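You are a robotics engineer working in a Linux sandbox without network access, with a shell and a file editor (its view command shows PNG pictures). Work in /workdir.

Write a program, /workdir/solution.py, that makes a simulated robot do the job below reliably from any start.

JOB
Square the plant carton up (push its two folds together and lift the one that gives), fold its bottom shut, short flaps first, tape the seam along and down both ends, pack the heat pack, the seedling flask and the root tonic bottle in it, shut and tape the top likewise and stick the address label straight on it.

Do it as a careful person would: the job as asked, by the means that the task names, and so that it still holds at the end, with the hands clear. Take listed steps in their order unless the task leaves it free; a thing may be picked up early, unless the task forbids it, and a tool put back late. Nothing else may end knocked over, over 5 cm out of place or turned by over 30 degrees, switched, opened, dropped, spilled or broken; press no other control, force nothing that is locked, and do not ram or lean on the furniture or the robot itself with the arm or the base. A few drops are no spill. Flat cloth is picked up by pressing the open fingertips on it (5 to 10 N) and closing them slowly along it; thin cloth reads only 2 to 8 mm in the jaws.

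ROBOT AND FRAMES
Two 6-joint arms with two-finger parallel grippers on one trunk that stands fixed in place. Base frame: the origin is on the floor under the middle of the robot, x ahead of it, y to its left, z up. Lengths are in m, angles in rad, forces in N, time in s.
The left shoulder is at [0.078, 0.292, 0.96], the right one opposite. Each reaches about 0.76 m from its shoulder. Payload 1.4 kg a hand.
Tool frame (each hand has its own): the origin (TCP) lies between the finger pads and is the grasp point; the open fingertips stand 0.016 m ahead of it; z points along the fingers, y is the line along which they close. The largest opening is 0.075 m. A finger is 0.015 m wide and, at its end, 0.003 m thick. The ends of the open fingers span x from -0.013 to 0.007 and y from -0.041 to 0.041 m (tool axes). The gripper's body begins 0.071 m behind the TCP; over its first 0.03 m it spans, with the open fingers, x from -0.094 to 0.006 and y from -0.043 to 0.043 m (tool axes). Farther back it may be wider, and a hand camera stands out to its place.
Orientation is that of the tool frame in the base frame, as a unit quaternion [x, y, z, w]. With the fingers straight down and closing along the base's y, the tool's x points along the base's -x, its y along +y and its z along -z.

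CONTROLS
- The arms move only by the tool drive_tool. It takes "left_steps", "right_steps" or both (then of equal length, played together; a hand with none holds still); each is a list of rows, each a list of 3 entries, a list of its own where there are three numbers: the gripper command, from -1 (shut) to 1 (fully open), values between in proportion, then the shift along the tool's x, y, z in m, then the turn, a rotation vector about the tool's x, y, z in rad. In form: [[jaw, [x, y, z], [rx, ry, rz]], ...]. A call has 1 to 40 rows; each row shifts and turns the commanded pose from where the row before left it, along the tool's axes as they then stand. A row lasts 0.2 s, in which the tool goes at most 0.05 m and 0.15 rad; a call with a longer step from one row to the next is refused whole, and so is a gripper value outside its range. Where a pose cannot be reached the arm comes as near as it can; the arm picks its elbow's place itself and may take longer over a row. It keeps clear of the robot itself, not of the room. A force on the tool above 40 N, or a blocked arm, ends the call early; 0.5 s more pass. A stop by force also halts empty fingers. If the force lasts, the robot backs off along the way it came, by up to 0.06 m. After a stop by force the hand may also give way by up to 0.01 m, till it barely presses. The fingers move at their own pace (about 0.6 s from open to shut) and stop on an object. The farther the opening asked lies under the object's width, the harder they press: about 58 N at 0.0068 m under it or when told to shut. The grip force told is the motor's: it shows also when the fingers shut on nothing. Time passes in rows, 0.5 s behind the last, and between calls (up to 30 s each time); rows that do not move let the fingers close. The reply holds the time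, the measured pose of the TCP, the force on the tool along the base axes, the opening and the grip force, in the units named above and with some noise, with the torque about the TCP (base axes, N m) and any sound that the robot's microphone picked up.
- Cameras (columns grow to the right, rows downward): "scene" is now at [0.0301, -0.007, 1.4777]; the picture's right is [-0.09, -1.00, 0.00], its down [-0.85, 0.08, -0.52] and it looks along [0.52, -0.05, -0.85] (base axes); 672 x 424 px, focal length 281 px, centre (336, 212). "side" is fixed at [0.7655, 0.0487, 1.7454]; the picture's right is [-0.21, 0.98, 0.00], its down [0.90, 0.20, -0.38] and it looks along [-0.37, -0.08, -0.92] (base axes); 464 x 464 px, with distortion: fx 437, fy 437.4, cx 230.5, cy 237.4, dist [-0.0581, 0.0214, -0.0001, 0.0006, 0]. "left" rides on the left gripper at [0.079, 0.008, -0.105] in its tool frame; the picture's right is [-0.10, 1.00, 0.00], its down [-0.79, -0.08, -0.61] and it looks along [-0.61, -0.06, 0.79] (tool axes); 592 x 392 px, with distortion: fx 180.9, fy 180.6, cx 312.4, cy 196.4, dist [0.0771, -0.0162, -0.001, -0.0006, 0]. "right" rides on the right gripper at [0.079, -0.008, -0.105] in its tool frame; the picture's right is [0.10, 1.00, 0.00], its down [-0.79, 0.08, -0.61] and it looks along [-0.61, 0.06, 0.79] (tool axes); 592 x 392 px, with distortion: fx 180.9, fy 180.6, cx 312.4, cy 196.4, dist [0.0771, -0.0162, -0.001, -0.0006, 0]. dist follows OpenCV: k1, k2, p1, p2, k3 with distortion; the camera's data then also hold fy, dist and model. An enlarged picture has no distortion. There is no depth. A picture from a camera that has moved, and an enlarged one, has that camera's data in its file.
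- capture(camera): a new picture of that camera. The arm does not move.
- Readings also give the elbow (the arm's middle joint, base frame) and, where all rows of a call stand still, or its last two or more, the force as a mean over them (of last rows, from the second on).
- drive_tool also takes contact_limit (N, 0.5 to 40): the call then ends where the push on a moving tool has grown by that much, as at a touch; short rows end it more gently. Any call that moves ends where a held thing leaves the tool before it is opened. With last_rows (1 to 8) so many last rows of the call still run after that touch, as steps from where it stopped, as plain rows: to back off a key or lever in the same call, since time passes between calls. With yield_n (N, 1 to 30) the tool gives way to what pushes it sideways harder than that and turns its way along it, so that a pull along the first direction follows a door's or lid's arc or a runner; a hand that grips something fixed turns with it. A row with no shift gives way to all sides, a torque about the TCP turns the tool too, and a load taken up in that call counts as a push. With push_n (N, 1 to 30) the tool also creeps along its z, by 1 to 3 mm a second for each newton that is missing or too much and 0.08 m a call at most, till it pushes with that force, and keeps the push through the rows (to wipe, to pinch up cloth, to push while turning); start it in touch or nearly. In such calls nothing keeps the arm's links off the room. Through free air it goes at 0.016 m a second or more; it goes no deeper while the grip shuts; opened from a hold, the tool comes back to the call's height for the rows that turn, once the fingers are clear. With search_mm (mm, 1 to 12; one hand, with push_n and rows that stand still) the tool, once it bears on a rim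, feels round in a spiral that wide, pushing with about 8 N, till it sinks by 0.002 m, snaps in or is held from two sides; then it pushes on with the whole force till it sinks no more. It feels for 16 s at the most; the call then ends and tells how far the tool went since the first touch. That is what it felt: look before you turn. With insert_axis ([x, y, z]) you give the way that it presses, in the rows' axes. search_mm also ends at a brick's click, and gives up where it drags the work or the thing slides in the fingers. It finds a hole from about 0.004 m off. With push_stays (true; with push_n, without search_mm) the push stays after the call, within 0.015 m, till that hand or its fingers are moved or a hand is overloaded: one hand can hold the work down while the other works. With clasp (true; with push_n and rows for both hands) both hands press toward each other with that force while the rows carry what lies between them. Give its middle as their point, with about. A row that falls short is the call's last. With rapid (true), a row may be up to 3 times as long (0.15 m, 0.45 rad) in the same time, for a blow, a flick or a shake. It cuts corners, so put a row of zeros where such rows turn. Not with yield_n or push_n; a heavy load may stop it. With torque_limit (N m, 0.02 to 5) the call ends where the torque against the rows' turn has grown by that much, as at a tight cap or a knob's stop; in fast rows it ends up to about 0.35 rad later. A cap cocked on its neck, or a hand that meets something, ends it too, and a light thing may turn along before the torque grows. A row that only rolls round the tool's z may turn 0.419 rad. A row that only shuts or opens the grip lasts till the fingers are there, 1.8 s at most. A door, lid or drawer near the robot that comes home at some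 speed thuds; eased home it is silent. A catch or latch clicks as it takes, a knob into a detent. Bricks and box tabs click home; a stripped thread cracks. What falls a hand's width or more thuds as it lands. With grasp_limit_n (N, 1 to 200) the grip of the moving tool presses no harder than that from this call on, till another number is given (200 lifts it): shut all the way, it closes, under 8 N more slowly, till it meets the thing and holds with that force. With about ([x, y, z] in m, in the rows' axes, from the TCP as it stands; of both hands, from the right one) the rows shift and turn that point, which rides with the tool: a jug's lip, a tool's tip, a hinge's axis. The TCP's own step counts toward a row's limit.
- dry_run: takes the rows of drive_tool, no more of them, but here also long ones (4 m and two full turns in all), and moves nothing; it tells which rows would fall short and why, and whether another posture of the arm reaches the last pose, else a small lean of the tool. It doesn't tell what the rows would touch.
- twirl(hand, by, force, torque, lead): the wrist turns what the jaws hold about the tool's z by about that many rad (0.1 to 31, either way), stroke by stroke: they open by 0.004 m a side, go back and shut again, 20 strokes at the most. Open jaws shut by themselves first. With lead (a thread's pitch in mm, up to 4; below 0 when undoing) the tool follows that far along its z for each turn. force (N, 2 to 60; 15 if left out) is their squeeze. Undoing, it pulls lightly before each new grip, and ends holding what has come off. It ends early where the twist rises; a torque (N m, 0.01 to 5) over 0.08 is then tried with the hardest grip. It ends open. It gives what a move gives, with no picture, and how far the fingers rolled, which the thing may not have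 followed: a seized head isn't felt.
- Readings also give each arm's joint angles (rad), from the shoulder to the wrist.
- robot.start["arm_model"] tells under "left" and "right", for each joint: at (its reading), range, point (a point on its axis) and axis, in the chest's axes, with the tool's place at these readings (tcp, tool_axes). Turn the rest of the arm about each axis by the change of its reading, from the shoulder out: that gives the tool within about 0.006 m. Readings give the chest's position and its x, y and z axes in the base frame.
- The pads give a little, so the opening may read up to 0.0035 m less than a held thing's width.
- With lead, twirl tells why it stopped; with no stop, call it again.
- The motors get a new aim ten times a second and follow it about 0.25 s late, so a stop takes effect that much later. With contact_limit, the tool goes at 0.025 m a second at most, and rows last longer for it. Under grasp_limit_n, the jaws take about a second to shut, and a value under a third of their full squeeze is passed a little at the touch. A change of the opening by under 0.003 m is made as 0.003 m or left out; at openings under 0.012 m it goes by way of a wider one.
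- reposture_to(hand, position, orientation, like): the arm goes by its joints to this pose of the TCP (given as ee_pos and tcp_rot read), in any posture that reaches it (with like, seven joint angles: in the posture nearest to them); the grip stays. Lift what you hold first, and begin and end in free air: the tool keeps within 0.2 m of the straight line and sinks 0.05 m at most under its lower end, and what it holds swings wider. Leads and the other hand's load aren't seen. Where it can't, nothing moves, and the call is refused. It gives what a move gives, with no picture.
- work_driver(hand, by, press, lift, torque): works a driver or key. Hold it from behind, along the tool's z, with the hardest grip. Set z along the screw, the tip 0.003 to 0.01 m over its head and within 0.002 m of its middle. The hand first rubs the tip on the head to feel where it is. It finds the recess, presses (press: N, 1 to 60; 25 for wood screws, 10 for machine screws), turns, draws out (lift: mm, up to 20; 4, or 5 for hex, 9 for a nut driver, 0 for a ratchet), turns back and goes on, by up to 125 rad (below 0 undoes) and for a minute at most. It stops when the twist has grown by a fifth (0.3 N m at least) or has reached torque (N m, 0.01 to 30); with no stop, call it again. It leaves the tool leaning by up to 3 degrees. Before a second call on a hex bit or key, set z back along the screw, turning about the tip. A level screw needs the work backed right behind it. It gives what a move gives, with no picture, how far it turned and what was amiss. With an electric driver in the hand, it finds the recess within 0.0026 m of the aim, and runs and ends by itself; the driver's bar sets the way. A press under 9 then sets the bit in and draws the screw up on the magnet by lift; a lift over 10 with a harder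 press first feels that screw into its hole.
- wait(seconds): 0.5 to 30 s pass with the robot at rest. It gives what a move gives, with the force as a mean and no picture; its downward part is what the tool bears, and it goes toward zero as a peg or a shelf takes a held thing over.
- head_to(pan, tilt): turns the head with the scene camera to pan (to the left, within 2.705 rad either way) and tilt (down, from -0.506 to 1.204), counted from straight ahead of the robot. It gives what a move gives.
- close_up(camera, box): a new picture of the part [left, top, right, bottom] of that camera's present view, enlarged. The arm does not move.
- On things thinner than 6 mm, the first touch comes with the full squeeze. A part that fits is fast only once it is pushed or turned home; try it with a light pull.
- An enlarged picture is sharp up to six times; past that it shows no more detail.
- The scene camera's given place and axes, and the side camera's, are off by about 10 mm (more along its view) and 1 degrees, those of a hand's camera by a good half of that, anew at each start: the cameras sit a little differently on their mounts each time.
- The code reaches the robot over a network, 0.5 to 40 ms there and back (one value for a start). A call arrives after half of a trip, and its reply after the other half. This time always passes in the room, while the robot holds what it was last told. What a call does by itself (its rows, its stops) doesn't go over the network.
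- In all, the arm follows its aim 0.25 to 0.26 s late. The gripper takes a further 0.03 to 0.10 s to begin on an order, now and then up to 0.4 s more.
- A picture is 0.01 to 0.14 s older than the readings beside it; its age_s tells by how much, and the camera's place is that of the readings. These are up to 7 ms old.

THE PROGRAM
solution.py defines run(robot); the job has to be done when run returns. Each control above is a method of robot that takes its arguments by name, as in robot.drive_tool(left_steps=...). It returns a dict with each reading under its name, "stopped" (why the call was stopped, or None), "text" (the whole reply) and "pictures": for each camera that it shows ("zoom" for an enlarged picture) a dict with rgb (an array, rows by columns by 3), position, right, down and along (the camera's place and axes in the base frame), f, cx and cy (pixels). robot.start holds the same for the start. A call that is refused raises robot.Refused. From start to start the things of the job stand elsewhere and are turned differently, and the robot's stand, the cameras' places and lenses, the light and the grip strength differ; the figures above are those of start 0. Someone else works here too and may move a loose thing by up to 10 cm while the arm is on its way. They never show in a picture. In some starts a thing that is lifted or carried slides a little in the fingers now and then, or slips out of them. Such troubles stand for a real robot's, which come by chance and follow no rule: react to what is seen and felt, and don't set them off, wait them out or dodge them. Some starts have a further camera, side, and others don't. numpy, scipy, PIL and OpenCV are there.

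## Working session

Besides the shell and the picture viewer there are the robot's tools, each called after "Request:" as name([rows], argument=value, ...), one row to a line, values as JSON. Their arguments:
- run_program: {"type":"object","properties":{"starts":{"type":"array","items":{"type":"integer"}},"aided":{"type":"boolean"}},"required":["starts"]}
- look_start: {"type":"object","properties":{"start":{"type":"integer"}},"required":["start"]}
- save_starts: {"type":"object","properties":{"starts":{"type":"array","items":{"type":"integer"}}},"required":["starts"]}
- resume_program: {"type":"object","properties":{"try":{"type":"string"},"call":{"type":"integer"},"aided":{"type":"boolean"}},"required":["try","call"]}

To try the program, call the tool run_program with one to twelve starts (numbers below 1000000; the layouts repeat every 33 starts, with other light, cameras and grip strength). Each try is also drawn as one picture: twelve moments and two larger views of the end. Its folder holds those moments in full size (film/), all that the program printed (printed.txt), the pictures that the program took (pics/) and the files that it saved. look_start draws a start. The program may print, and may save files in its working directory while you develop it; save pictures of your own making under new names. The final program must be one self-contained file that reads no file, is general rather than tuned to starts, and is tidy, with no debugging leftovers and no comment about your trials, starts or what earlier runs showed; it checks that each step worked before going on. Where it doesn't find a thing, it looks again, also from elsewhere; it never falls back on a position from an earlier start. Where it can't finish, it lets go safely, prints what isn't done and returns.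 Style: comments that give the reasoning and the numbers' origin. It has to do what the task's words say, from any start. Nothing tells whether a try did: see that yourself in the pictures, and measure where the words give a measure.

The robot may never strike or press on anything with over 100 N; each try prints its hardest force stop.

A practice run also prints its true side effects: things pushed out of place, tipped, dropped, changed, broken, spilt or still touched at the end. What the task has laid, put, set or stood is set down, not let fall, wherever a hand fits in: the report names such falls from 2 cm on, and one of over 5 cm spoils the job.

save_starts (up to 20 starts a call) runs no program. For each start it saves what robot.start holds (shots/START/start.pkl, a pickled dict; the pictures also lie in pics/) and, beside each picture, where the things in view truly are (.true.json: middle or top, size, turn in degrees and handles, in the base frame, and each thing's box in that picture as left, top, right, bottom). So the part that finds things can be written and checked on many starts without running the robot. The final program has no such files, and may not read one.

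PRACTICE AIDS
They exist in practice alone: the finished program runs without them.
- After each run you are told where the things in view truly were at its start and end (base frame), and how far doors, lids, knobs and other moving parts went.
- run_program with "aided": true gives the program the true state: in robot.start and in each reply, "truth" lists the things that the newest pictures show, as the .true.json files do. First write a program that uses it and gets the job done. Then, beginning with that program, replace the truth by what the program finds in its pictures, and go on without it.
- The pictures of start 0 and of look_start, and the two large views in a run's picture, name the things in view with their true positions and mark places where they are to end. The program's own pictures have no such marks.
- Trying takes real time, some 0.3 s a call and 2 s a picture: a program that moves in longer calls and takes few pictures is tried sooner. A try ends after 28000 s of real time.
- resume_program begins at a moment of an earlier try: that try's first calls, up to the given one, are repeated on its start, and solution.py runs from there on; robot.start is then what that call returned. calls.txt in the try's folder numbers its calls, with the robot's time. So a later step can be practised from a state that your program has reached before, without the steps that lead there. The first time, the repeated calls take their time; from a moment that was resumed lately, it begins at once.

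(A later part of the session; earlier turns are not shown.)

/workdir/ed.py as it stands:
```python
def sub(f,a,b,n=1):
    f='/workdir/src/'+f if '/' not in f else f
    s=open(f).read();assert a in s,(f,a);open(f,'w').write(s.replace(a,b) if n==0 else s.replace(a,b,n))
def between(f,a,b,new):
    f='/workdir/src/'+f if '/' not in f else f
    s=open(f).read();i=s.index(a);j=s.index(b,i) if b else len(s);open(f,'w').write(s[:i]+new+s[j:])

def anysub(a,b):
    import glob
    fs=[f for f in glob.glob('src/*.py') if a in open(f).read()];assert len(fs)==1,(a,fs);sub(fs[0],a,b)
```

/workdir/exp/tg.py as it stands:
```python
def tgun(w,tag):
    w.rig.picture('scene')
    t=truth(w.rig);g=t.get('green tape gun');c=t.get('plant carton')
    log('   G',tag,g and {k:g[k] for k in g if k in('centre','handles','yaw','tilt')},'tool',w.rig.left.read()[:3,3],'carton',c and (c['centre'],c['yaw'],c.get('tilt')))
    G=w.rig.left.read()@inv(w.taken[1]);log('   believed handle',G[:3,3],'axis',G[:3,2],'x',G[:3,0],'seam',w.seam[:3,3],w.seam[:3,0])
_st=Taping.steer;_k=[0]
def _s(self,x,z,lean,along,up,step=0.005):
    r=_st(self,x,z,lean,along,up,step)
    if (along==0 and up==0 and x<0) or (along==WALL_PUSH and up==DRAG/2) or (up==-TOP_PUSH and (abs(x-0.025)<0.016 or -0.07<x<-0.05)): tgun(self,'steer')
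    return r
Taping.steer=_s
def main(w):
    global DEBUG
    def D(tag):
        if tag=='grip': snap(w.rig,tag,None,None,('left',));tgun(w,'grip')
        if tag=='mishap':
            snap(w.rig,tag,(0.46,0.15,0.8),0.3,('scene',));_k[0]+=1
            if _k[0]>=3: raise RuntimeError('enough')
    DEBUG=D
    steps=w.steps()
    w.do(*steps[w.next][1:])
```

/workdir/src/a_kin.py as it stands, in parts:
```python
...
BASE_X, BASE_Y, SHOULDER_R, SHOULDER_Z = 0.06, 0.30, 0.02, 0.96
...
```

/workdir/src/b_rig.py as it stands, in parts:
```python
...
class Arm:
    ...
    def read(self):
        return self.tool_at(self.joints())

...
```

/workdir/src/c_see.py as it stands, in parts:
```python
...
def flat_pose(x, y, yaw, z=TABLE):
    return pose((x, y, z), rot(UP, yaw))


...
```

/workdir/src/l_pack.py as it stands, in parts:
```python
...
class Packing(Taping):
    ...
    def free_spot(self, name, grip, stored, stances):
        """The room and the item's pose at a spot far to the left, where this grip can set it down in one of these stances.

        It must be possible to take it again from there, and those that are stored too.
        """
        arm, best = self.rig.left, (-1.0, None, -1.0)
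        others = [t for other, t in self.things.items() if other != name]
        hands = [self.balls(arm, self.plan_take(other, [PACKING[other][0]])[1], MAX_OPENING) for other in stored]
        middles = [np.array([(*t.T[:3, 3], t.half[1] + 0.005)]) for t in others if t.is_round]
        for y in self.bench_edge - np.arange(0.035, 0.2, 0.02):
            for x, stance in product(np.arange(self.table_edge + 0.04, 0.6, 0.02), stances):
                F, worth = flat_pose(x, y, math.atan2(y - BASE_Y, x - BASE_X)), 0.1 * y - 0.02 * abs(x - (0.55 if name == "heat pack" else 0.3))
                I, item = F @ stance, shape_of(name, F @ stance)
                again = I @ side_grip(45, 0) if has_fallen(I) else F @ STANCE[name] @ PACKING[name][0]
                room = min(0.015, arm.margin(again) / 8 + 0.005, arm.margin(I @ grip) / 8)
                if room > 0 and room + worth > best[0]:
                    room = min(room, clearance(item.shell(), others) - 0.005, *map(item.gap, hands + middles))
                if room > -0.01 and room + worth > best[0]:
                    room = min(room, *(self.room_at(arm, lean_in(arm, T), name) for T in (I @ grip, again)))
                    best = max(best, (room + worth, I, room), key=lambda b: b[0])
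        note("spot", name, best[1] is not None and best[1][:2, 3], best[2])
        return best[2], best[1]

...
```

```bash
cd /workdir && python3 - <<'EOF'
exec(open('ed.py').read())
sub('l_pack.py','''        It must be possible to take it again from there, and those that are stored too.
        """''','''        It must be possible to take it again from there, and those that are stored too. Flask and bottle need
        upright fingers and so the nearer spots, but not the table's edge, over which they would roll after a slip.
        """''')
sub('l_pack.py','''                F, worth = flat_pose(x, y, math.atan2(y - BASE_Y, x - BASE_X)), 0.1 * y - 0.02 * abs(x - (0.55 if name == "heat pack" else 0.3))
''','''                F = flat_pose(x, y, math.atan2(y - BASE_Y, x - BASE_X))
                worth = 0.1 * y - 0.02 * abs(x - (0.55 if name == "heat pack" else 0.38)) - 0.04 * max(0, 0.38 - x)
''')
EOF
cat src/f_things.py src/g_look.py
```

```text
# ------------------------------------------------------------ the other things
# Each is known by a few parts of one colour, given in its own frame; sizes and colours were measured in
# enlarged pictures. The gun's frame lies in its handle: x toward the roller, y toward the side of the roll.

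HALF = {"heat pack": (0.045, 0.025, 0.011), "flask": (0.0265, 0.0265, 0.0395), "bottle": (0.019, 0.019, 0.041),
        "label": (0.057, 0.038, 0.0005)}
ITEMS = ("flask", "bottle", "heat pack")
SEEN = 0.6              # the share of a thing's outline that must show
ROLL = vec(0.130, 0.027, 0)
FEEDER = Thing(pose((0.026, 0, -0.0375)), (0.059, 0.06, 0.0375))        # in the label's frame, whose -x end overhangs
# Each thing's frame over a level one on the work top: as it should stand, and as an item lies that has fallen over.
STANCE = {"gun": pose(0.029 * UP), "label": pose(0.075 * UP), **{name: pose(HALF[name][2] * UP) for name in ITEMS}}
FALLEN = {name: pose(HALF[name][1] * UP, rot(EX if name == "heat pack" else EY, math.pi / 2)) for name in ITEMS}


def disc(middle, radius, half_height):
    return Thing(pose(middle), (radius, radius, half_height), True)


def silhouette(view, T, part):
    """The corners of the outline that this convex part shows."""
    points = part.points()
    return points[cv2.convexHull(view.project(apply(T, points)).astype(np.float32), returnPoints=False).ravel()]


def band(view, T, part):
    """The outline of what shows of a cylinder's side."""
    facing = math.atan2(*apply(inv(T @ part.T), view.T[:3, 3] + 0.2 * UP)[1::-1])
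    return apply(part.T, np.array([(math.cos(a), math.sin(a), z) for z in (1, -1) for a in facing + z * np.linspace(-1, 1, 7)]) * part.half)


# (colour, shape, its outline if that is sharp enough to measure by)
PARTS = {"heat pack": [("orange", Thing(pose(), HALF["heat pack"]), silhouette)],
         "flask": [("pale", disc((0, 0, 0.0395), 0.0255, 0.0), silhouette)],
         "bottle": [("dark", disc((0, 0, 0.0345), 0.0115, 0.0065), silhouette), ("brown", disc((0, 0, 0.0125), 0.019, 0.0045), silhouette)],
         "gun": [("green", Thing(pose((0.003, 0, 0)), (0.0635, 0.0103, 0.0165)), silhouette),
                 ("green", disc(ROLL + 0.025 * UP, 0.037, 0.0), silhouette), ("tape", disc(ROLL, 0.054, 0.025), None)],
         "label": [("white", Thing(pose(), HALF["label"]), silhouette), ("dark", FEEDER, None)]}
LID = disc((0, 0, 0.0335), 0.0255, 0.006)
# The parts of a fallen item; the least score and share by which it stands out from the other things; and the lead that
# its share needs over a standing one's, which looks much the same from above.
FALLEN_PARTS = {"heat pack": (PARTS["heat pack"], 0.6, 0.7, 0.1),
                "flask": ([("pale", LID, band), ("leaf", disc((0, 0, -0.004), 0.014, 0.012), None)], 1.08, 0.42, -0.18),
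                "bottle": ([PARTS["bottle"][0], ("brown", PARTS["bottle"][1][1], None),
                            ("labelled", disc((0, 0, -0.01), 0.019, 0.031), silhouette)], 1.45, 0.45, 0.07)}
YAWS = {"heat pack": np.arange(0, 180, 7.5), "flask": [0], "bottle": [0], "gun": np.arange(-75, 76, 3), "label": np.arange(-75, 76, 5)}


def has_fallen(T):
    return T[2, 2] < 0.5


def shape_of(name, T):
    """A box or cylinder round the whole thing."""
    if name == "gun":
        return Thing(T @ pose((0.0945, 0.018, 0)), (0.154, 0.063, 0.029))
    return Thing(T, HALF[name], name in ("flask", "bottle"))


def ramp(value, off, on):
    return np.clip((value - off) / (on - off), 0, 1)


def colour_maps(view, grid):
    """How well each pixel fits each colour, with the work top, as seen at these points, for a grey of value 1."""
    rgb = blur(view.rgb.astype(np.float32), 0.7) + 1
    seen = view.sample(rgb, grid).reshape(-1, 3)
    seen = seen[seen.min(1) > 0.72 * seen.max(1) + 0.5]
    if len(seen) < 30:
        seen = rgb.reshape(-1, 3)
    rgb = rgb / np.median(seen[seen[:, 1] >= 0.55 * np.percentile(seen[:, 1], 70)], 0)
    h, s, v = cv2.split(cv2.cvtColor(rgb, cv2.COLOR_RGB2HSV))

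    def unprinted(fit, width):      # print of this width is wiped out
        return cv2.morphologyEx(fit, cv2.MORPH_CLOSE, np.ones((int(width / 2 * view.scale(grid.mean((0, 1)))) * 2 + 1,) * 2))

    white = unprinted(ramp(rgb.min(2), 0.95, 1.35), 0.006)
    brown = ramp(h, 34, 27) * ramp(s * v, 0.07, 0.14) * ramp(v, 0.95, 0.7)
    return {"white": white, "brown": brown, "labelled": np.maximum(white, brown),
            "orange": unprinted(ramp(h, 29.5, 26.5) * ramp(s, 0.5, 0.7) * ramp(v, 0.35, 0.5), 0.02),
            "pale": np.log(np.clip(rgb.min(2), 0.7, 2.5)) * 2,
            "dark": ramp(v, 0.8, 0.55) * ramp(s * v, 0.16, 0.08),
            "green": ramp(np.abs(h - 140), 45, 25) * ramp(s, 0.1, 0.22),
            "leaf": 2 * ramp(np.abs(h - 112), 32, 22) * ramp(s, 0.035, 0.08) * ramp(v, 1.1, 0.95),     # sparse, so they count twice
            "tape": ramp(np.abs(h - 29), 12, 7) * ramp(s, 0.5, 0.6)}


def likely_places(view, maps, parts, stance, region, yaws, count):
    """Places (x, y, turn) at which the parts show their colours and the 9 mm round them do not, the best first."""
    cell, shapes = 0.003, [apply(stance, part.points()) for _, part, _ in parts]
    n = math.ceil(max(np.linalg.norm(p[:, :2], axis=1).max() + np.ptp(p[:, 2]) / 3 for p in shapes) / cell) + 3
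    grid = plan_grid(*(np.asarray(region) + n * cell * vec(-1, 1, -1, 1)), TABLE, cell)
    middle, scores = grid.mean((0, 1)), np.zeros((len(yaws), len(grid) - 2 * n, grid.shape[1] - 2 * n), np.float32)
    sight = (middle - view.T[:3, 3]) / (TABLE - view.T[2, 3])
    for (colour, part, outline), points in zip(parts, shapes):
        height = points[:, 2].mean()
        plan = view.sample(maps[colour], grid + height * UP)
        for score, yaw in zip(scores, yaws):
            T = flat_pose(*middle[:2], yaw) @ stance
            ring = apply(T, (outline or silhouette)(view, T, part)) - middle
            ring -= np.outer(ring[:, 2] - height, sight)       # as it appears on the part's own level, drawn three times as fine
            inside = cv2.fillPoly(np.zeros((6 * n + 3,) * 2), [np.rint(3 * (ring[:, 1::-1] / cell + n) + 1).astype(np.int32)], 1)
            rim = cv2.dilate(inside, cv2.getStructuringElement(cv2.MORPH_ELLIPSE, (19, 19))) - inside
            kernel = 9 * cv2.resize(inside / inside.sum() - rim / rim.sum(), (2 * n + 1,) * 2, interpolation=cv2.INTER_AREA)
            score += cv2.filter2D(plan, -1, kernel)[n:-n, n:-n]
    best, score, grid, places = scores.argmax(0), scores.max(0), grid[n:-n, n:-n, :2], []
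    for _ in range(count):
        at = np.unravel_index(np.argmax(score), score.shape)
        places.append((vec(*grid[at], yaws[best[at]]), score[at]))
        score[np.linalg.norm(grid - grid[at], axis=2) < 0.012] = -9
    return places


def fit_parts(view, maps, parts, placed, spread):
    """Adjust x, with this spread, until the parts at placed(x) fit the picture.

    Returns the pose and the share of the outline that the picture bears out.
    """
    x = np.zeros(len(spread))
    for reach in (0.006, 0.003, 0.0015):
        T, seen = placed(x), []
        scale = view.scale(T[:3, 3])
        for colour, part, outline in parts:
            if outline:
                ring = outline(view, T, part)
                points, tangents, inward = along_edges([(a, b, unit(part.T[:3, 3] - (a + b) / 2)) for a, b in zip(ring, np.roll(ring, 1, 0))
                                                        if np.linalg.norm(a - b) > 0.002], 0.003)
                ok, found, normal = find_edges(view, blur(maps[colour], 0.7), apply(T, points), tangents @ T[:3, :3].T,
                                               inward @ T[:3, :3].T, max(1.5, reach * scale), 0.2)
                seen.append((points, found, normal, ok))
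        points, found, normal, ok = map(np.concatenate, zip(*seen))
        x = robust_fit(lambda x: np.sum((view.project(apply(placed(x), points)) - found) * normal, 1)[ok],
                       x, spread, scale=max(0.5, reach * scale / 3))
    return placed(x), ok.mean()


def find_thing(view, name, region, is_down=False):
    """The pose of this thing within the region (x from, to, y from, to), and the share of its outline seen.

    For an item that is known to have fallen over, less proof of that is asked.
    """
    maps = colour_maps(view, plan_grid(*(np.asarray(region) + vec(-1, 1, -1, 1) * 0.03), TABLE, 0.005))

    def fit(parts, stance, place):
        # A hand sees the label at a grazing angle, where an error in its own height would count twice: let the size tell the range.
        rise = 0.01 if name == "label" and np.linalg.norm(view.T[:3, 3] - (*place[:2], TABLE)) < 0.35 else 1e-5
        return fit_parts(view, maps, parts, lambda x: shifted(flat_pose(*(place + x[:3])), x[3] * UP) @ stance, (0.01, 0.01, 0.15, rise))

    places = likely_places(view, maps, PARTS[name], STANCE[name], region, np.radians(YAWS[name]), 3)
    if name == "label":         # the feeder's shadow can pass for the feeder
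        places += likely_places(view, maps, PARTS[name][:1], STANCE[name], region, np.radians(YAWS[name]), 1)
    looks = [PARTS[name]] + [[("pale", LID, silhouette)]] * (name == "flask")      # in some lights the lid's side is as bright as its top
    fits = [max((fit(parts, STANCE[name], place) for parts in looks), key=lambda fit: fit[1]) for place, _ in places]
    best = max(fits, key=lambda fit: fit[1] + 0.1 * (fit is fits[0]))
    if name in FALLEN and best[1] < 0.8:
        parts, least_score, least_share, lead = FALLEN_PARTS[name]
        (place, score), = likely_places(view, maps, parts, FALLEN[name], region, np.radians(np.arange(0, 360, 10)), 1)
        T, share = fit(parts, FALLEN[name], place)
        note("fallen?", name, T[:2, 3], "score %.2f share %.2f" % (score, share))
        if min(score / least_score, share / least_share) > (0.7 if is_down else 1) and share > best[1] + lead:
            return T, 0.9
    return best


def find_table(view):
    """The x of the work top's front edge, where the dark floor ends, and the y at which the wooden bench adjoins it."""
    rgb, grid = np.log(blur(view.rgb.astype(np.float32), 0.7) + 2), plan_grid(0.20, 0.46, -0.5, 0.25, TABLE, 0.004)
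    light = view.sample(rgb[..., 2], grid)
    edge = grid[1 + np.argmax(np.median(light[2:] - light[:-2], 1)), 0, 0]
    grid = plan_grid(edge - 0.08, edge + 0.6, 0.25, 0.72, TABLE, 0.004)
    wood = view.sample(rgb[..., 0] - rgb[..., 2], grid)
    return edge, grid[0, 3 + np.argmax(np.median(wood[:, 6:] - wood[:, :-6], 0)), 1]


# ------------------------------------------------------- keeping track of things

FOUND = {**dict.fromkeys(PARTS, SEEN), "flask": 0.8, "label": 0.8}      # at a new place: the white leaflet passes for these by 0.7
STRAY = 0.12            # a loose thing may have been moved by 0.1 m


class Looking(Room):
    """Where the loose things are. They are looked for again before each step, and from the hand before each grip."""

    def put(self, name, T):
        self.places[name], self.things[name] = T, shape_of(name, T)
        if name == "label":
            self.things["feeder"] = Thing(T @ FEEDER.T, FEEDER.half)

    def lifted(self, name):
        del self.places[name], self.things[name]

    def close_in(self, arm, name, T):
        """The last stretch to the grip at T: after one more look, and without leaning on anything."""
        arm.settle(0.002)
        seen, share = self.look_near(name, self.places[name], arm.hand)
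        note("last look", name, share, apart(seen, self.places[name])[0])
        if share > FOUND[name] and apart(seen, self.places[name])[0] > (0.03 if has_fallen(seen) else 0.015):
            self.put(name, seen)
            raise Mishap("the %s has been moved" % name)
        arm.move(T, step=0.012)
        note("close in", arm.read()[:3, 3] - T[:3, 3])
        if (T - arm.read())[:3, 3] @ T[:3, 2] > 0.009:
            raise Mishap("the fingers have met something on their way to the %s" % name)
        arm.settle()

    def pick_up(self, arm, name, grip, width, force):
        """Shut the jaws, which stand round the thing with this grip, and see that they meet its width."""
        opening = arm.grip(SHUT, force)
        note("pick", name, opening, width)
        if not -0.006 < opening - width < 0.005:
            raise Mishap("the jaws missed the %s" % name)
        arm.load, self.taken = name, (arm.aim @ inv(grip), grip)
        self.lifted(name)

    def has_lost(self, arm):
        """Either the robot has just told so, or the jaws show it by shutting."""
        return "held thing" in (self.rig.reply["stopped"] or "") or self.rig.call("wait", seconds=1)[arm.hand + "_opening"] < 0.006

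    def laid(self, arm, T):
        """What the hand held now lies at T, or under it. An item in the carton is packed, and needs no more watching."""
        name, arm.load, arm.weight, self.held[arm.hand] = arm.load, None, 0.0, np.zeros((0, 4))
        if name == "gun" or not self.is_over_carton(T):
            self.put(name, flat_pose(*T[:2, 3], yaw_of(T)) @ STANCE[name])

    def is_over_carton(self, T):
        return self.things["carton"].gap(np.array([(*T[:2, 3], TABLE + 0.05, 0)])) < 0

    def find_lost(self, name, T):
        """What slipped from the jaws over the carton may yet have bounced off it."""
        if name not in self.places:
            found, share = self.look_near(name, flat_pose(*T[:2, 3], 0) @ STANCE[name])
            if share > 0.75 and not self.is_over_carton(found):
                self.put(name, found)

    def set_table(self, edge, bench):
        """The leaflet's foot stands 0.42 m behind the table's edge, and it leans back by 36 degrees.

        The bench's own work lies from 0.165 m behind that edge and 0.08 m to the left of the table on.
        """
        self.table_edge, self.bench_edge = edge, bench
        self.things["shirts"] = Thing(pose((edge + 0.365, bench + 0.33, TABLE + 0.02)), (0.2, 0.25, 0.02))
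        self.things["leaflet"] = Thing(pose((edge + 0.415, bench - 0.46, TABLE), rot(EY, rad(36))) @ pose((0.002, 0, 0.165)),
                                       (0.002, 0.26, 0.165))

    def look_near(self, name, T, camera="scene"):
        """The thing's likeliest place near T, and the share of its outline that shows there."""
        if camera == "scene":
            view = self.eyes.close(np.vstack([corners(pose(T[:3, 3]), (STRAY, STRAY)), shape_of(name, T).points()]))
        else:
            view = self.eyes.look(camera)
        return find_thing(view, name, np.repeat(T[:2, 3], 2) + STRAY * vec(-1, 1, -1, 1), has_fallen(T))

    def see_thing(self, name, camera="scene"):
        """Look for it near where it was. Returns how far it has moved, or None if it is not to be seen."""
        old = self.places[name]
        T, share = self.look_near(name, old, camera)
        moved = apart(old, T)[0]
        note("see", name, camera, T[:2, 3], math.degrees(yaw_of(T)), "share %.2f moved %.4f" % (share, moved))
        if share < (SEEN if moved < 0.02 else FOUND[name]):
            return None
        if name == "heat pack" and T[:3, 0] @ old[:3, 0] < 0:
            T = T @ pose(R=rot(UP, math.pi))
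        self.put(name, T)
        return moved

    def search(self, name):
        """Look for it all over the table: from the head, with a closer look at each find, and failing that from each hand."""
        x0, x1, finds = self.table_edge - 0.15 * (name == "gun"), self.table_edge + 0.44, []
        for y in (-0.25, 0.1, 0.45):
            view = self.eyes.close(corners(flat_pose((x0 + x1) / 2, y, 0), ((x1 - x0) / 2 + 0.03, 0.26), 0.0, 0.08), margin=0)
            T, share = find_thing(view, name, (x0, x1, y - 0.21, y + 0.21))
            finds.append(self.look_near(name, T) if share > 0.45 else (T, share))
        for arm, y in ((self.rig.left, 0.35), (self.rig.left, 0.1), (self.rig.right, -0.2)):
            if max(share for _, share in finds) > FOUND[name] + 0.07:
                break
            self.travel(arm, pose((0.48, y, 1.08), pointing(0, rad(55), math.pi)))
            finds.append(find_thing(self.eyes.look(arm.hand), name, (x0, x1, y - 0.25, y + 0.25)))
            self.park(arm)
        T, share = max(finds, key=lambda find: find[1])
        note("search", name, T[:2, 3], [round(float(share), 2) for _, share in finds])
        if share < FOUND[name]:
            raise Mishap("the %s is not to be seen" % name)
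        self.put(name, T)

    def survey(self):
        """A thing that does not show now is hidden, and is taken to be where it was last seen.

        The head sees the bench too much from the side; what lies there is left to the hand's camera.
        """
        for name, T in list(self.places.items()):
            if T[1, 3] < self.bench_edge:
                self.see_thing(name)

    def see_from_afar(self, name, arm):
        """For a thing that does not show from near, as in the hand's own shadow."""
        if name != "gun" and self.see_thing(name) is not None:
            return
        self.travel(arm, lean_in(arm, shifted(arm.aim, 0.1 * UP)))
        if self.see_thing(name, arm.hand) is None:
            self.park(arm)
            if self.see_thing(name) is None:
                self.search(name)

    def reach_for(self, name, arm, plan):
        """Bring the hand near the thing and look from there. plan() gives the pose to look from and the pose to grip in.

        Returns the latter, corrected by what was seen.
        """
        for _ in range(5):
            near, T = plan()
            before = self.places[name]
            self.travel(arm, near)
            arm.settle(0.003, 2)
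            if self.see_thing(name, arm.hand) is None:
                self.see_from_afar(name, arm)
            if self.things[name].is_round and not (has_fallen(before) or has_fallen(self.places[name])):
                self.put(name, pose(self.places[name][:3, 3], before[:3, :3]))
            d, a = apart(before, self.places[name])
            if d < 0.012 and a < rad(8):
                if apart(arm.aim, near)[0] > 0.01:
                    self.travel(arm, near)
                return self.places[name] @ inv(before) @ T
            if d > 0.03 or has_fallen(before) != has_fallen(self.places[name]):
                raise Mishap("the %s has been moved" % name)
        raise Mishap("the %s is not to be seen from the hand" % name)
```

```bash
cd /workdir && tail -42 runs/175_start351/log.txt | grep -v "^  File\|^    " | cut -c1-170 | head -34; ls runs/175_start351/s_* | tail -8; ls runs/175_start351/v_* | tail -12 | tr '\n' ' '; ./mont 2 600 $(ls runs/175_start351/s_*mishap* | tail -1) runs/175_start351/pics/$(ls runs/175_start351/pics | grep zoom.png | sort -n | tail -2 | head -1)
```

```text
[674] fallen? flask [0.2968 0.1587] score 0.12 share 0.00
[674] see flask left [0.2698 0.1197] 0.0 share 0.00 moved 0.1614
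[676] fallen? flask [0.4928 0.221 ] score 0.29 share 0.37
[676] see flask scene [0.4313 0.1867] -2.242557693276196 share 0.20 moved 0.0753
[677] fallen? flask [ 0.4141 -0.264 ] score 0.91 share 0.37
[678] fallen? flask [ 0.3472 -0.272 ] score 0.93 share 0.30
[679] fallen? flask [ 0.6748 -0.0114] score 0.55 share 0.23
[680] fallen? flask [ 0.7212 -0.0032] score 0.38 share 0.50
[681] fallen? flask [0.4204 0.6458] score 0.59 share 0.63
[682] fallen? flask [0.4945 0.6292] score 0.52 share 0.20
[684] fallen? flask [0.6625 0.1615] score 0.39 share 0.53
[687] fallen? flask [ 0.6717 -0.1507] score 0.43 share 0.23
[690] fallen? flask [ 0.6336 -0.1164] score 0.36 share 0.37
[691] search flask [ 0.665  -0.1388] [0.65, 0.45, 0.46, 0.47, 0.74, 0.67]
[691] MISHAP the flask is not to be seen
Traceback (most recent call last):
<run_path>.Mishap: the flask is not to be seen

runs/175_start351/s_532_mishap.png
runs/175_start351/s_554_mishap.png
runs/175_start351/s_577_mishap.png
runs/175_start351/s_610_mishap.png
runs/175_start351/s_637_mishap.png
runs/175_start351/s_664_mishap.png
runs/175_start351/s_692_mishap.png
runs/175_start351/s_693_step11.png
runs/175_start351/v_589_flas.pkl runs/175_start351/v_590_flas.pkl runs/175_start351/v_592_flas.pkl runs/175_start351/v_594_flas.pkl runs/175_start351/v_595_flas.pkl runs/175_start351/v_596_flas.pkl runs/175_start351/v_597_flas.pkl runs/175_start351/v_598_flas.pkl runs/175_start351/v_599_flas.pkl runs/175_start351/v_600_flas.pkl runs/175_start351/v_602_flas.pkl runs/175_start351/v_605_flas.pkl 
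```

View /tmp/a.png

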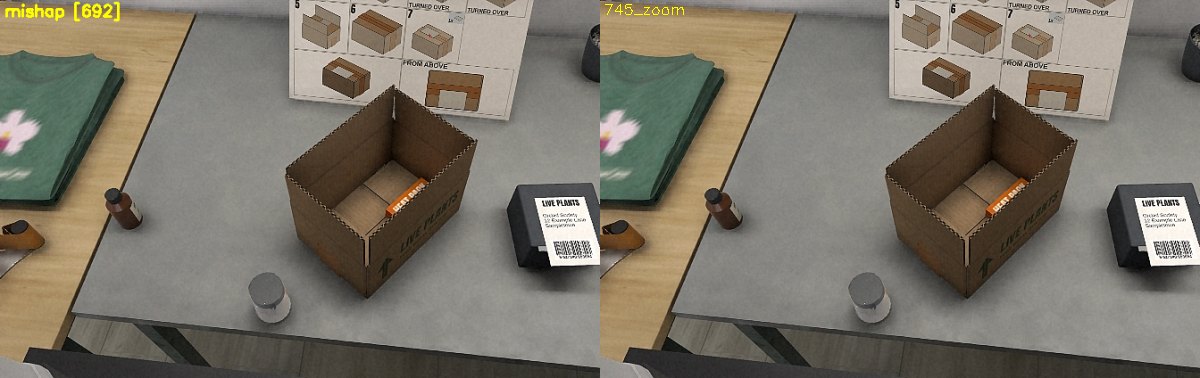

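```bash
cd /workdir && ./mk exp/tg.py 175 7 355
```

```text
resume try runs/175_start355 call 341
```

Request:
resume_program(try="runs/175_start355", call=341, aided=true)

```text
start 355: the program ran to its end; ended at 668 s after 105 calls; force stops 0; side effects: none; picture: runs/177_start355/film.png
truly, at the start (base frame, m): plant carton middle [0.423, -0.013, 0.742], turned -99.0 degrees; heat pack middle [0.469, 0.209, 0.751], turned 2.0 degrees; plant carton inside top [0.374, -0.005, 0.818], turned -99.0 degrees; seedling flask middle [0.316, 0.219, 0.779], turned 47.0 degrees; root tonic bottle middle [0.596, 0.102, 0.781], turned 114.0 degrees; address label middle [0.391, -0.371, 0.815], turned -112.0 degrees; plant carton back bottom flap middle [0.307, -0.146, 0.751], turned to 0.0 degrees (shut 90.0, open 0.0); plant carton back wall middle [0.399, -0.161, 0.751], turned to 178.0 degrees (shut 90.0, open 0.0); plant carton front bottom flap middle [0.331, 0.002, 0.742], turned to 0.0 degrees (shut 90.0, open 0.0); plant carton left bottom flap middle [0.34, 0.036, 0.748], turned to 0.0 degrees (shut 90.0, open 0.0); plant carton back top flap middle [0.492, -0.176, 0.751], turned to 0.0 degrees (shut 90.0, open 0.0); plant carton left wall middle [0.429, 0.022, 0.748], turned to 2.0 degrees (shut 90.0, open 0.0); label feeder middle [0.415, -0.381, 0.777], turned -112.0 degrees; plant carton front top flap middle [0.516, -0.028, 0.742], turned to 0.0 degrees (shut 90.0, open 0.0); plant carton left top flap middle [0.518, 0.007, 0.748], turned to 0.0 degrees (shut 90.0, open 0.0); green tape gun middle [0.534, 0.327, 0.769], turned 1.0 degrees
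truly, at the end (base frame, m): plant carton middle [0.387, 0.114, 0.871], turned -151.0 degrees; heat pack middle [0.548, 0.328, 0.751], turned 1.0 degrees; plant carton inside top [0.424, 0.047, 0.921], turned -151.0 degrees; seedling flask middle [0.333, 0.328, 0.779], turned 56.0 degrees; root tonic bottle middle [0.453, 0.325, 0.781], turned 135.0 degrees; address label middle [0.391, -0.371, 0.815], turned -112.0 degrees; green tape gun middle [0.267, 0.573, 0.769], turned -28.0 degrees; label feeder middle [0.415, -0.381, 0.777], turned -112.0 degrees; pot deck middle [0.468, -0.645, 0.754], turned -2.0 degrees; folded green t-shirt middle [0.605, 0.611, 0.769], turned -89.0 degrees; parts block middle [0.358, -0.87, 0.748], turned -90.0 degrees; folded green t-shirt middle [0.613, 0.602, 0.749], turned -91.0 degrees
truly, parts that move: plant carton back bottom flap turns from 90 (shut) to 0 (open) degrees: 0 at the start, 0 to 90.4 on the way, 90.4 at the end; plant carton back wall turns from 90 (shut) to 0 (open) degrees: 178 at the start, 89.4 to 178 on the way, 89.5 at the end; plant carton front bottom flap turns from 90 (shut) to 0 (open) degrees: 0 at the start, 0 to 90.5 on the way, 90.5 at the end; plant carton left bottom flap turns from 90 (shut) to 0 (open) degrees: 0 at the start, 0 to 92.3 on the way, 92.3 at the end; plant carton back top flap turns from 90 (shut) to 0 (open) degrees: 0 at the start, 0 to 3.2 on the way, 0.1 at the end; plant carton left wall turns from 90 (shut) to 0 (open) degrees: 2 at the start, 2 to 2 on the way, 2 at the end; plant carton front top flap turns from 90 (shut) to 0 (open) degrees: 0 at the start, -0.7 to 2.9 on the way, 1.6 at the end; plant carton left top flap turns from 90 (shut) to 0 (open) degrees: 0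 at the start, 0 to 0 on the way, 0 at the end
```

```bash
cd /workdir && grep -n "G \|grip \[\|rips\|Mishap\|MISHAP" runs/177_start355/log.txt | cut -c1-130
```

```text
15:[375] grip [-0.0044  0.     -0.002 ] roller [ 0.0038 -0.      0.0131] share 0.24
16:   G grip {'centre': [0.213, -0.018, 1.004], 'yaw': 27.0, 'tilt': 90, 'handles': [[0.216, -0.016, 1.099]]} tool [ 0.2319 -0.02 
20:   G steer {'centre': [0.248, -0.05, 1.013], 'yaw': 19.0, 'tilt': 91, 'handles': [[0.251, -0.046, 1.108]]} tool [ 0.2671 -0.050
25:   G steer {'centre': [0.255, -0.048, 1.013], 'yaw': 18.0, 'tilt': 91, 'handles': [[0.258, -0.044, 1.108]]} tool [ 0.2761 -0.04
37:   G steer {'centre': [0.311, -0.025, 1.074], 'yaw': 19.0, 'tilt': 91, 'handles': [[0.314, -0.021, 1.169]]} tool [ 0.3302 -0.02
39:[398] rips near end 5
43:   G steer {'centre': [0.467, 0.062, 1.089], 'yaw': -150.0, 'tilt': 91, 'handles': [[0.52, 0.091, 1.162]]} tool [0.5132 0.0779 
47:[407] rips top 7
59:[424] rips far end 3
```

```bash
cd /workdir && cat final | head -50; ./final && wc -l solution.py && grep -n -i "note(\|DEBUG\|open(\|pickle\|truth\|trial\|earlier run\|start [0-9]\|imwrite\|print(" solution.py | cut -c1-170; python3 -m pyflakes solution.py 2>&1 | head; awk 'length>150' solution.py | wc -l; sed -n 1,32p solution.py; tail -16 solution.py
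```

```text
#!/usr/bin/env python3
# builds the final single file: ./final [out]   (default solution.py)
import sys,glob,ast,os,re
os.chdir('/workdir')
head=open('src/head.txt').read() if os.path.exists('src/head.txt') else ''
s=head+''.join(open(f).read() for f in sorted(glob.glob('src/[a-z]_*.py')))
tree=ast.parse(s);drop=set()
for n in ast.walk(tree):
    if isinstance(n,ast.Expr) and isinstance(n.value,ast.Call) and getattr(n.value.func,'id','')=='note' \
       or isinstance(n,ast.If) and getattr(n.test,'id','')=='DEBUG' \
       or isinstance(n,ast.Assign) and getattr(n.targets[0],'id','')=='DEBUG':
        drop|=set(range(n.lineno,n.end_lineno+1))
s=''.join(l for i,l in enumerate(s.splitlines(True),1) if i not in drop)
s=re.sub(r'\n{4,}','\n\n\n',s)
tree=ast.parse(s)
assert not re.search(r'\bnote\(|DEBUG',s)
# unused names
loads={n.id for n in ast.walk(tree) if isinstance(n,ast.Name) and isinstance(n.ctx,ast.Load)}|{n.attr for n in ast.walk(tree) if isinstance(n,ast.Attribute) and isinstance(n.ctx,ast.Load)}
for n in ast.walk(tree):
    if isinstance(n,(ast.FunctionDef,ast.ClassDef)) and n.name not in loads and not n.name.startswith('__') and n.name!='run': print('unused def',n.name,n.lineno)
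    if isinstance(n,ast.Attribute) and isinstance(n.ctx,ast.Store) and n.attr not in loads: print('unused attr',n.attr,n.lineno)
    if isinstance(n,ast.FunctionDef):
        L={m.id for m in ast.walk(n) if isinstance(m,ast.Name) and isinstance(m.ctx,ast.Load)}
        for m in ast.walk(n):
            if isinstance(m,ast.Name) and isinstance(m.ctx,ast.Store) and m.id not in L and m.id!='_': print('unused local',n.name,m.id,m.lineno)
        for a in n.args.args:
            if a.arg not in L and a.arg not in('self','_'): print('unused arg',n.name,a.arg,n.lineno)
for n in tree.body:
    if isinstance(n,ast.Assign):
        for m in ast.walk(n):
            if isinstance(m,ast.Name) and isinstance(m.ctx,ast.Store) and m.id not in loads: print('unused const',m.id,m.lineno)
    if isinstance(n,(ast.Import,ast.ImportFrom)):
        for a in n.names:
            if (a.asname or a.name) not in loads: print('unused import',a.name)
import builtins
stores={n.id for n in ast.walk(tree) if isinstance(n,ast.Name) and isinstance(n.ctx,ast.Store)}|{n.name for n in ast.walk(tree) if isinstance(n,(ast.FunctionDef,ast.ClassDef,ast.ExceptHandler))}|{n.arg for n in ast.walk(tree) if isinstance(n,ast.arg)}|{a.asname or a.name for n in ast.walk(tree) if isinstance(n,(ast.Import,ast.ImportFrom)) for a in n.names}
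for n in ast.walk(tree):
    if isinstance(n,ast.Name) and n.id not in stores and not hasattr(builtins,n.id): print('UNDEFINED',n.id,n.lineno)
out=sys.argv[1] if len(sys.argv)>1 else 'solution.py'
open(out,'w').write(s);print(out,s.count('\n'),'lines; longest',max(map(len,s.splitlines())))
solution.py 3159 lines; longest 150
3159 solution.py
3087:            print("Could not tidy up, as %s." % error)
3158:        print("Stopped, as %s. Not done: %s." % (error, "; ".join(name for name, _, _ in steps)))
python3.13: No module named pyflakes
0
"""Square a flat carton up, tape its bottom, pack it, tape its top and stick the label on.

The program keeps a model of the table: the carton with its walls and flaps, the three items, the tape gun
and the label feeder, each found by fitting its shape to the pictures. Every move is planned against that
model, and the model is checked by a new look before a hand closes in and after every step. A step that has
not worked is begun again from what is then seen; Job.steps, at the end, lists the steps and their checks.

Three things shape the way it works:
- The arms are soft and their readings are off. So they are calibrated against the flat carton first, and
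  a push is made by commanding the joints beyond their aim by what they will give.
- Folded card springs back. So each crease is bent past its place and held there until it has set.
- The carton is light and slides. So one hand holds it while the other works on it.

Poses are 4 x 4 matrices in the base frame, lengths are in m, angles in rad and forces in N. The robot's sizes
come from its description and its arm model; those of the things were measured in enlarged pictures, and
stiffnesses and forces were reckoned from the arms' readings.
"""

import copy
import math
import re
from functools import partial
from itertools import product

import numpy as np
import cv2
from scipy.spatial.transform import Rotation

# ------------------------------------------------------------------ geometry

UP = np.array([0.0, 0.0, 1.0])
EX = np.array([1.0, 0.0, 0.0])
                ("put the tape gun back", lambda: self.carry_gun(self.gun_home), self.gun_is_home),
                ("stick the label on", self.stick_label, lambda: self.label_on_carton() is not None),
                ("press it down", self.press_label, lambda: self.label_is_down)]


def run(robot):
    job = Job(robot)
    steps = job.steps()
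    try:
        job.prepare()
        while steps:
            job.do(*steps[0][1:])
            del steps[0]
    except Exception as error:      # whatever went wrong, the hands must not stay where they are
        print("Stopped, as %s. Not done: %s." % (error, "; ".join(name for name, _, _ in steps)))
        job.give_up()
```

```bash
cd /workdir && cp solution.py final_v5.py
```

```text
(no output)
```

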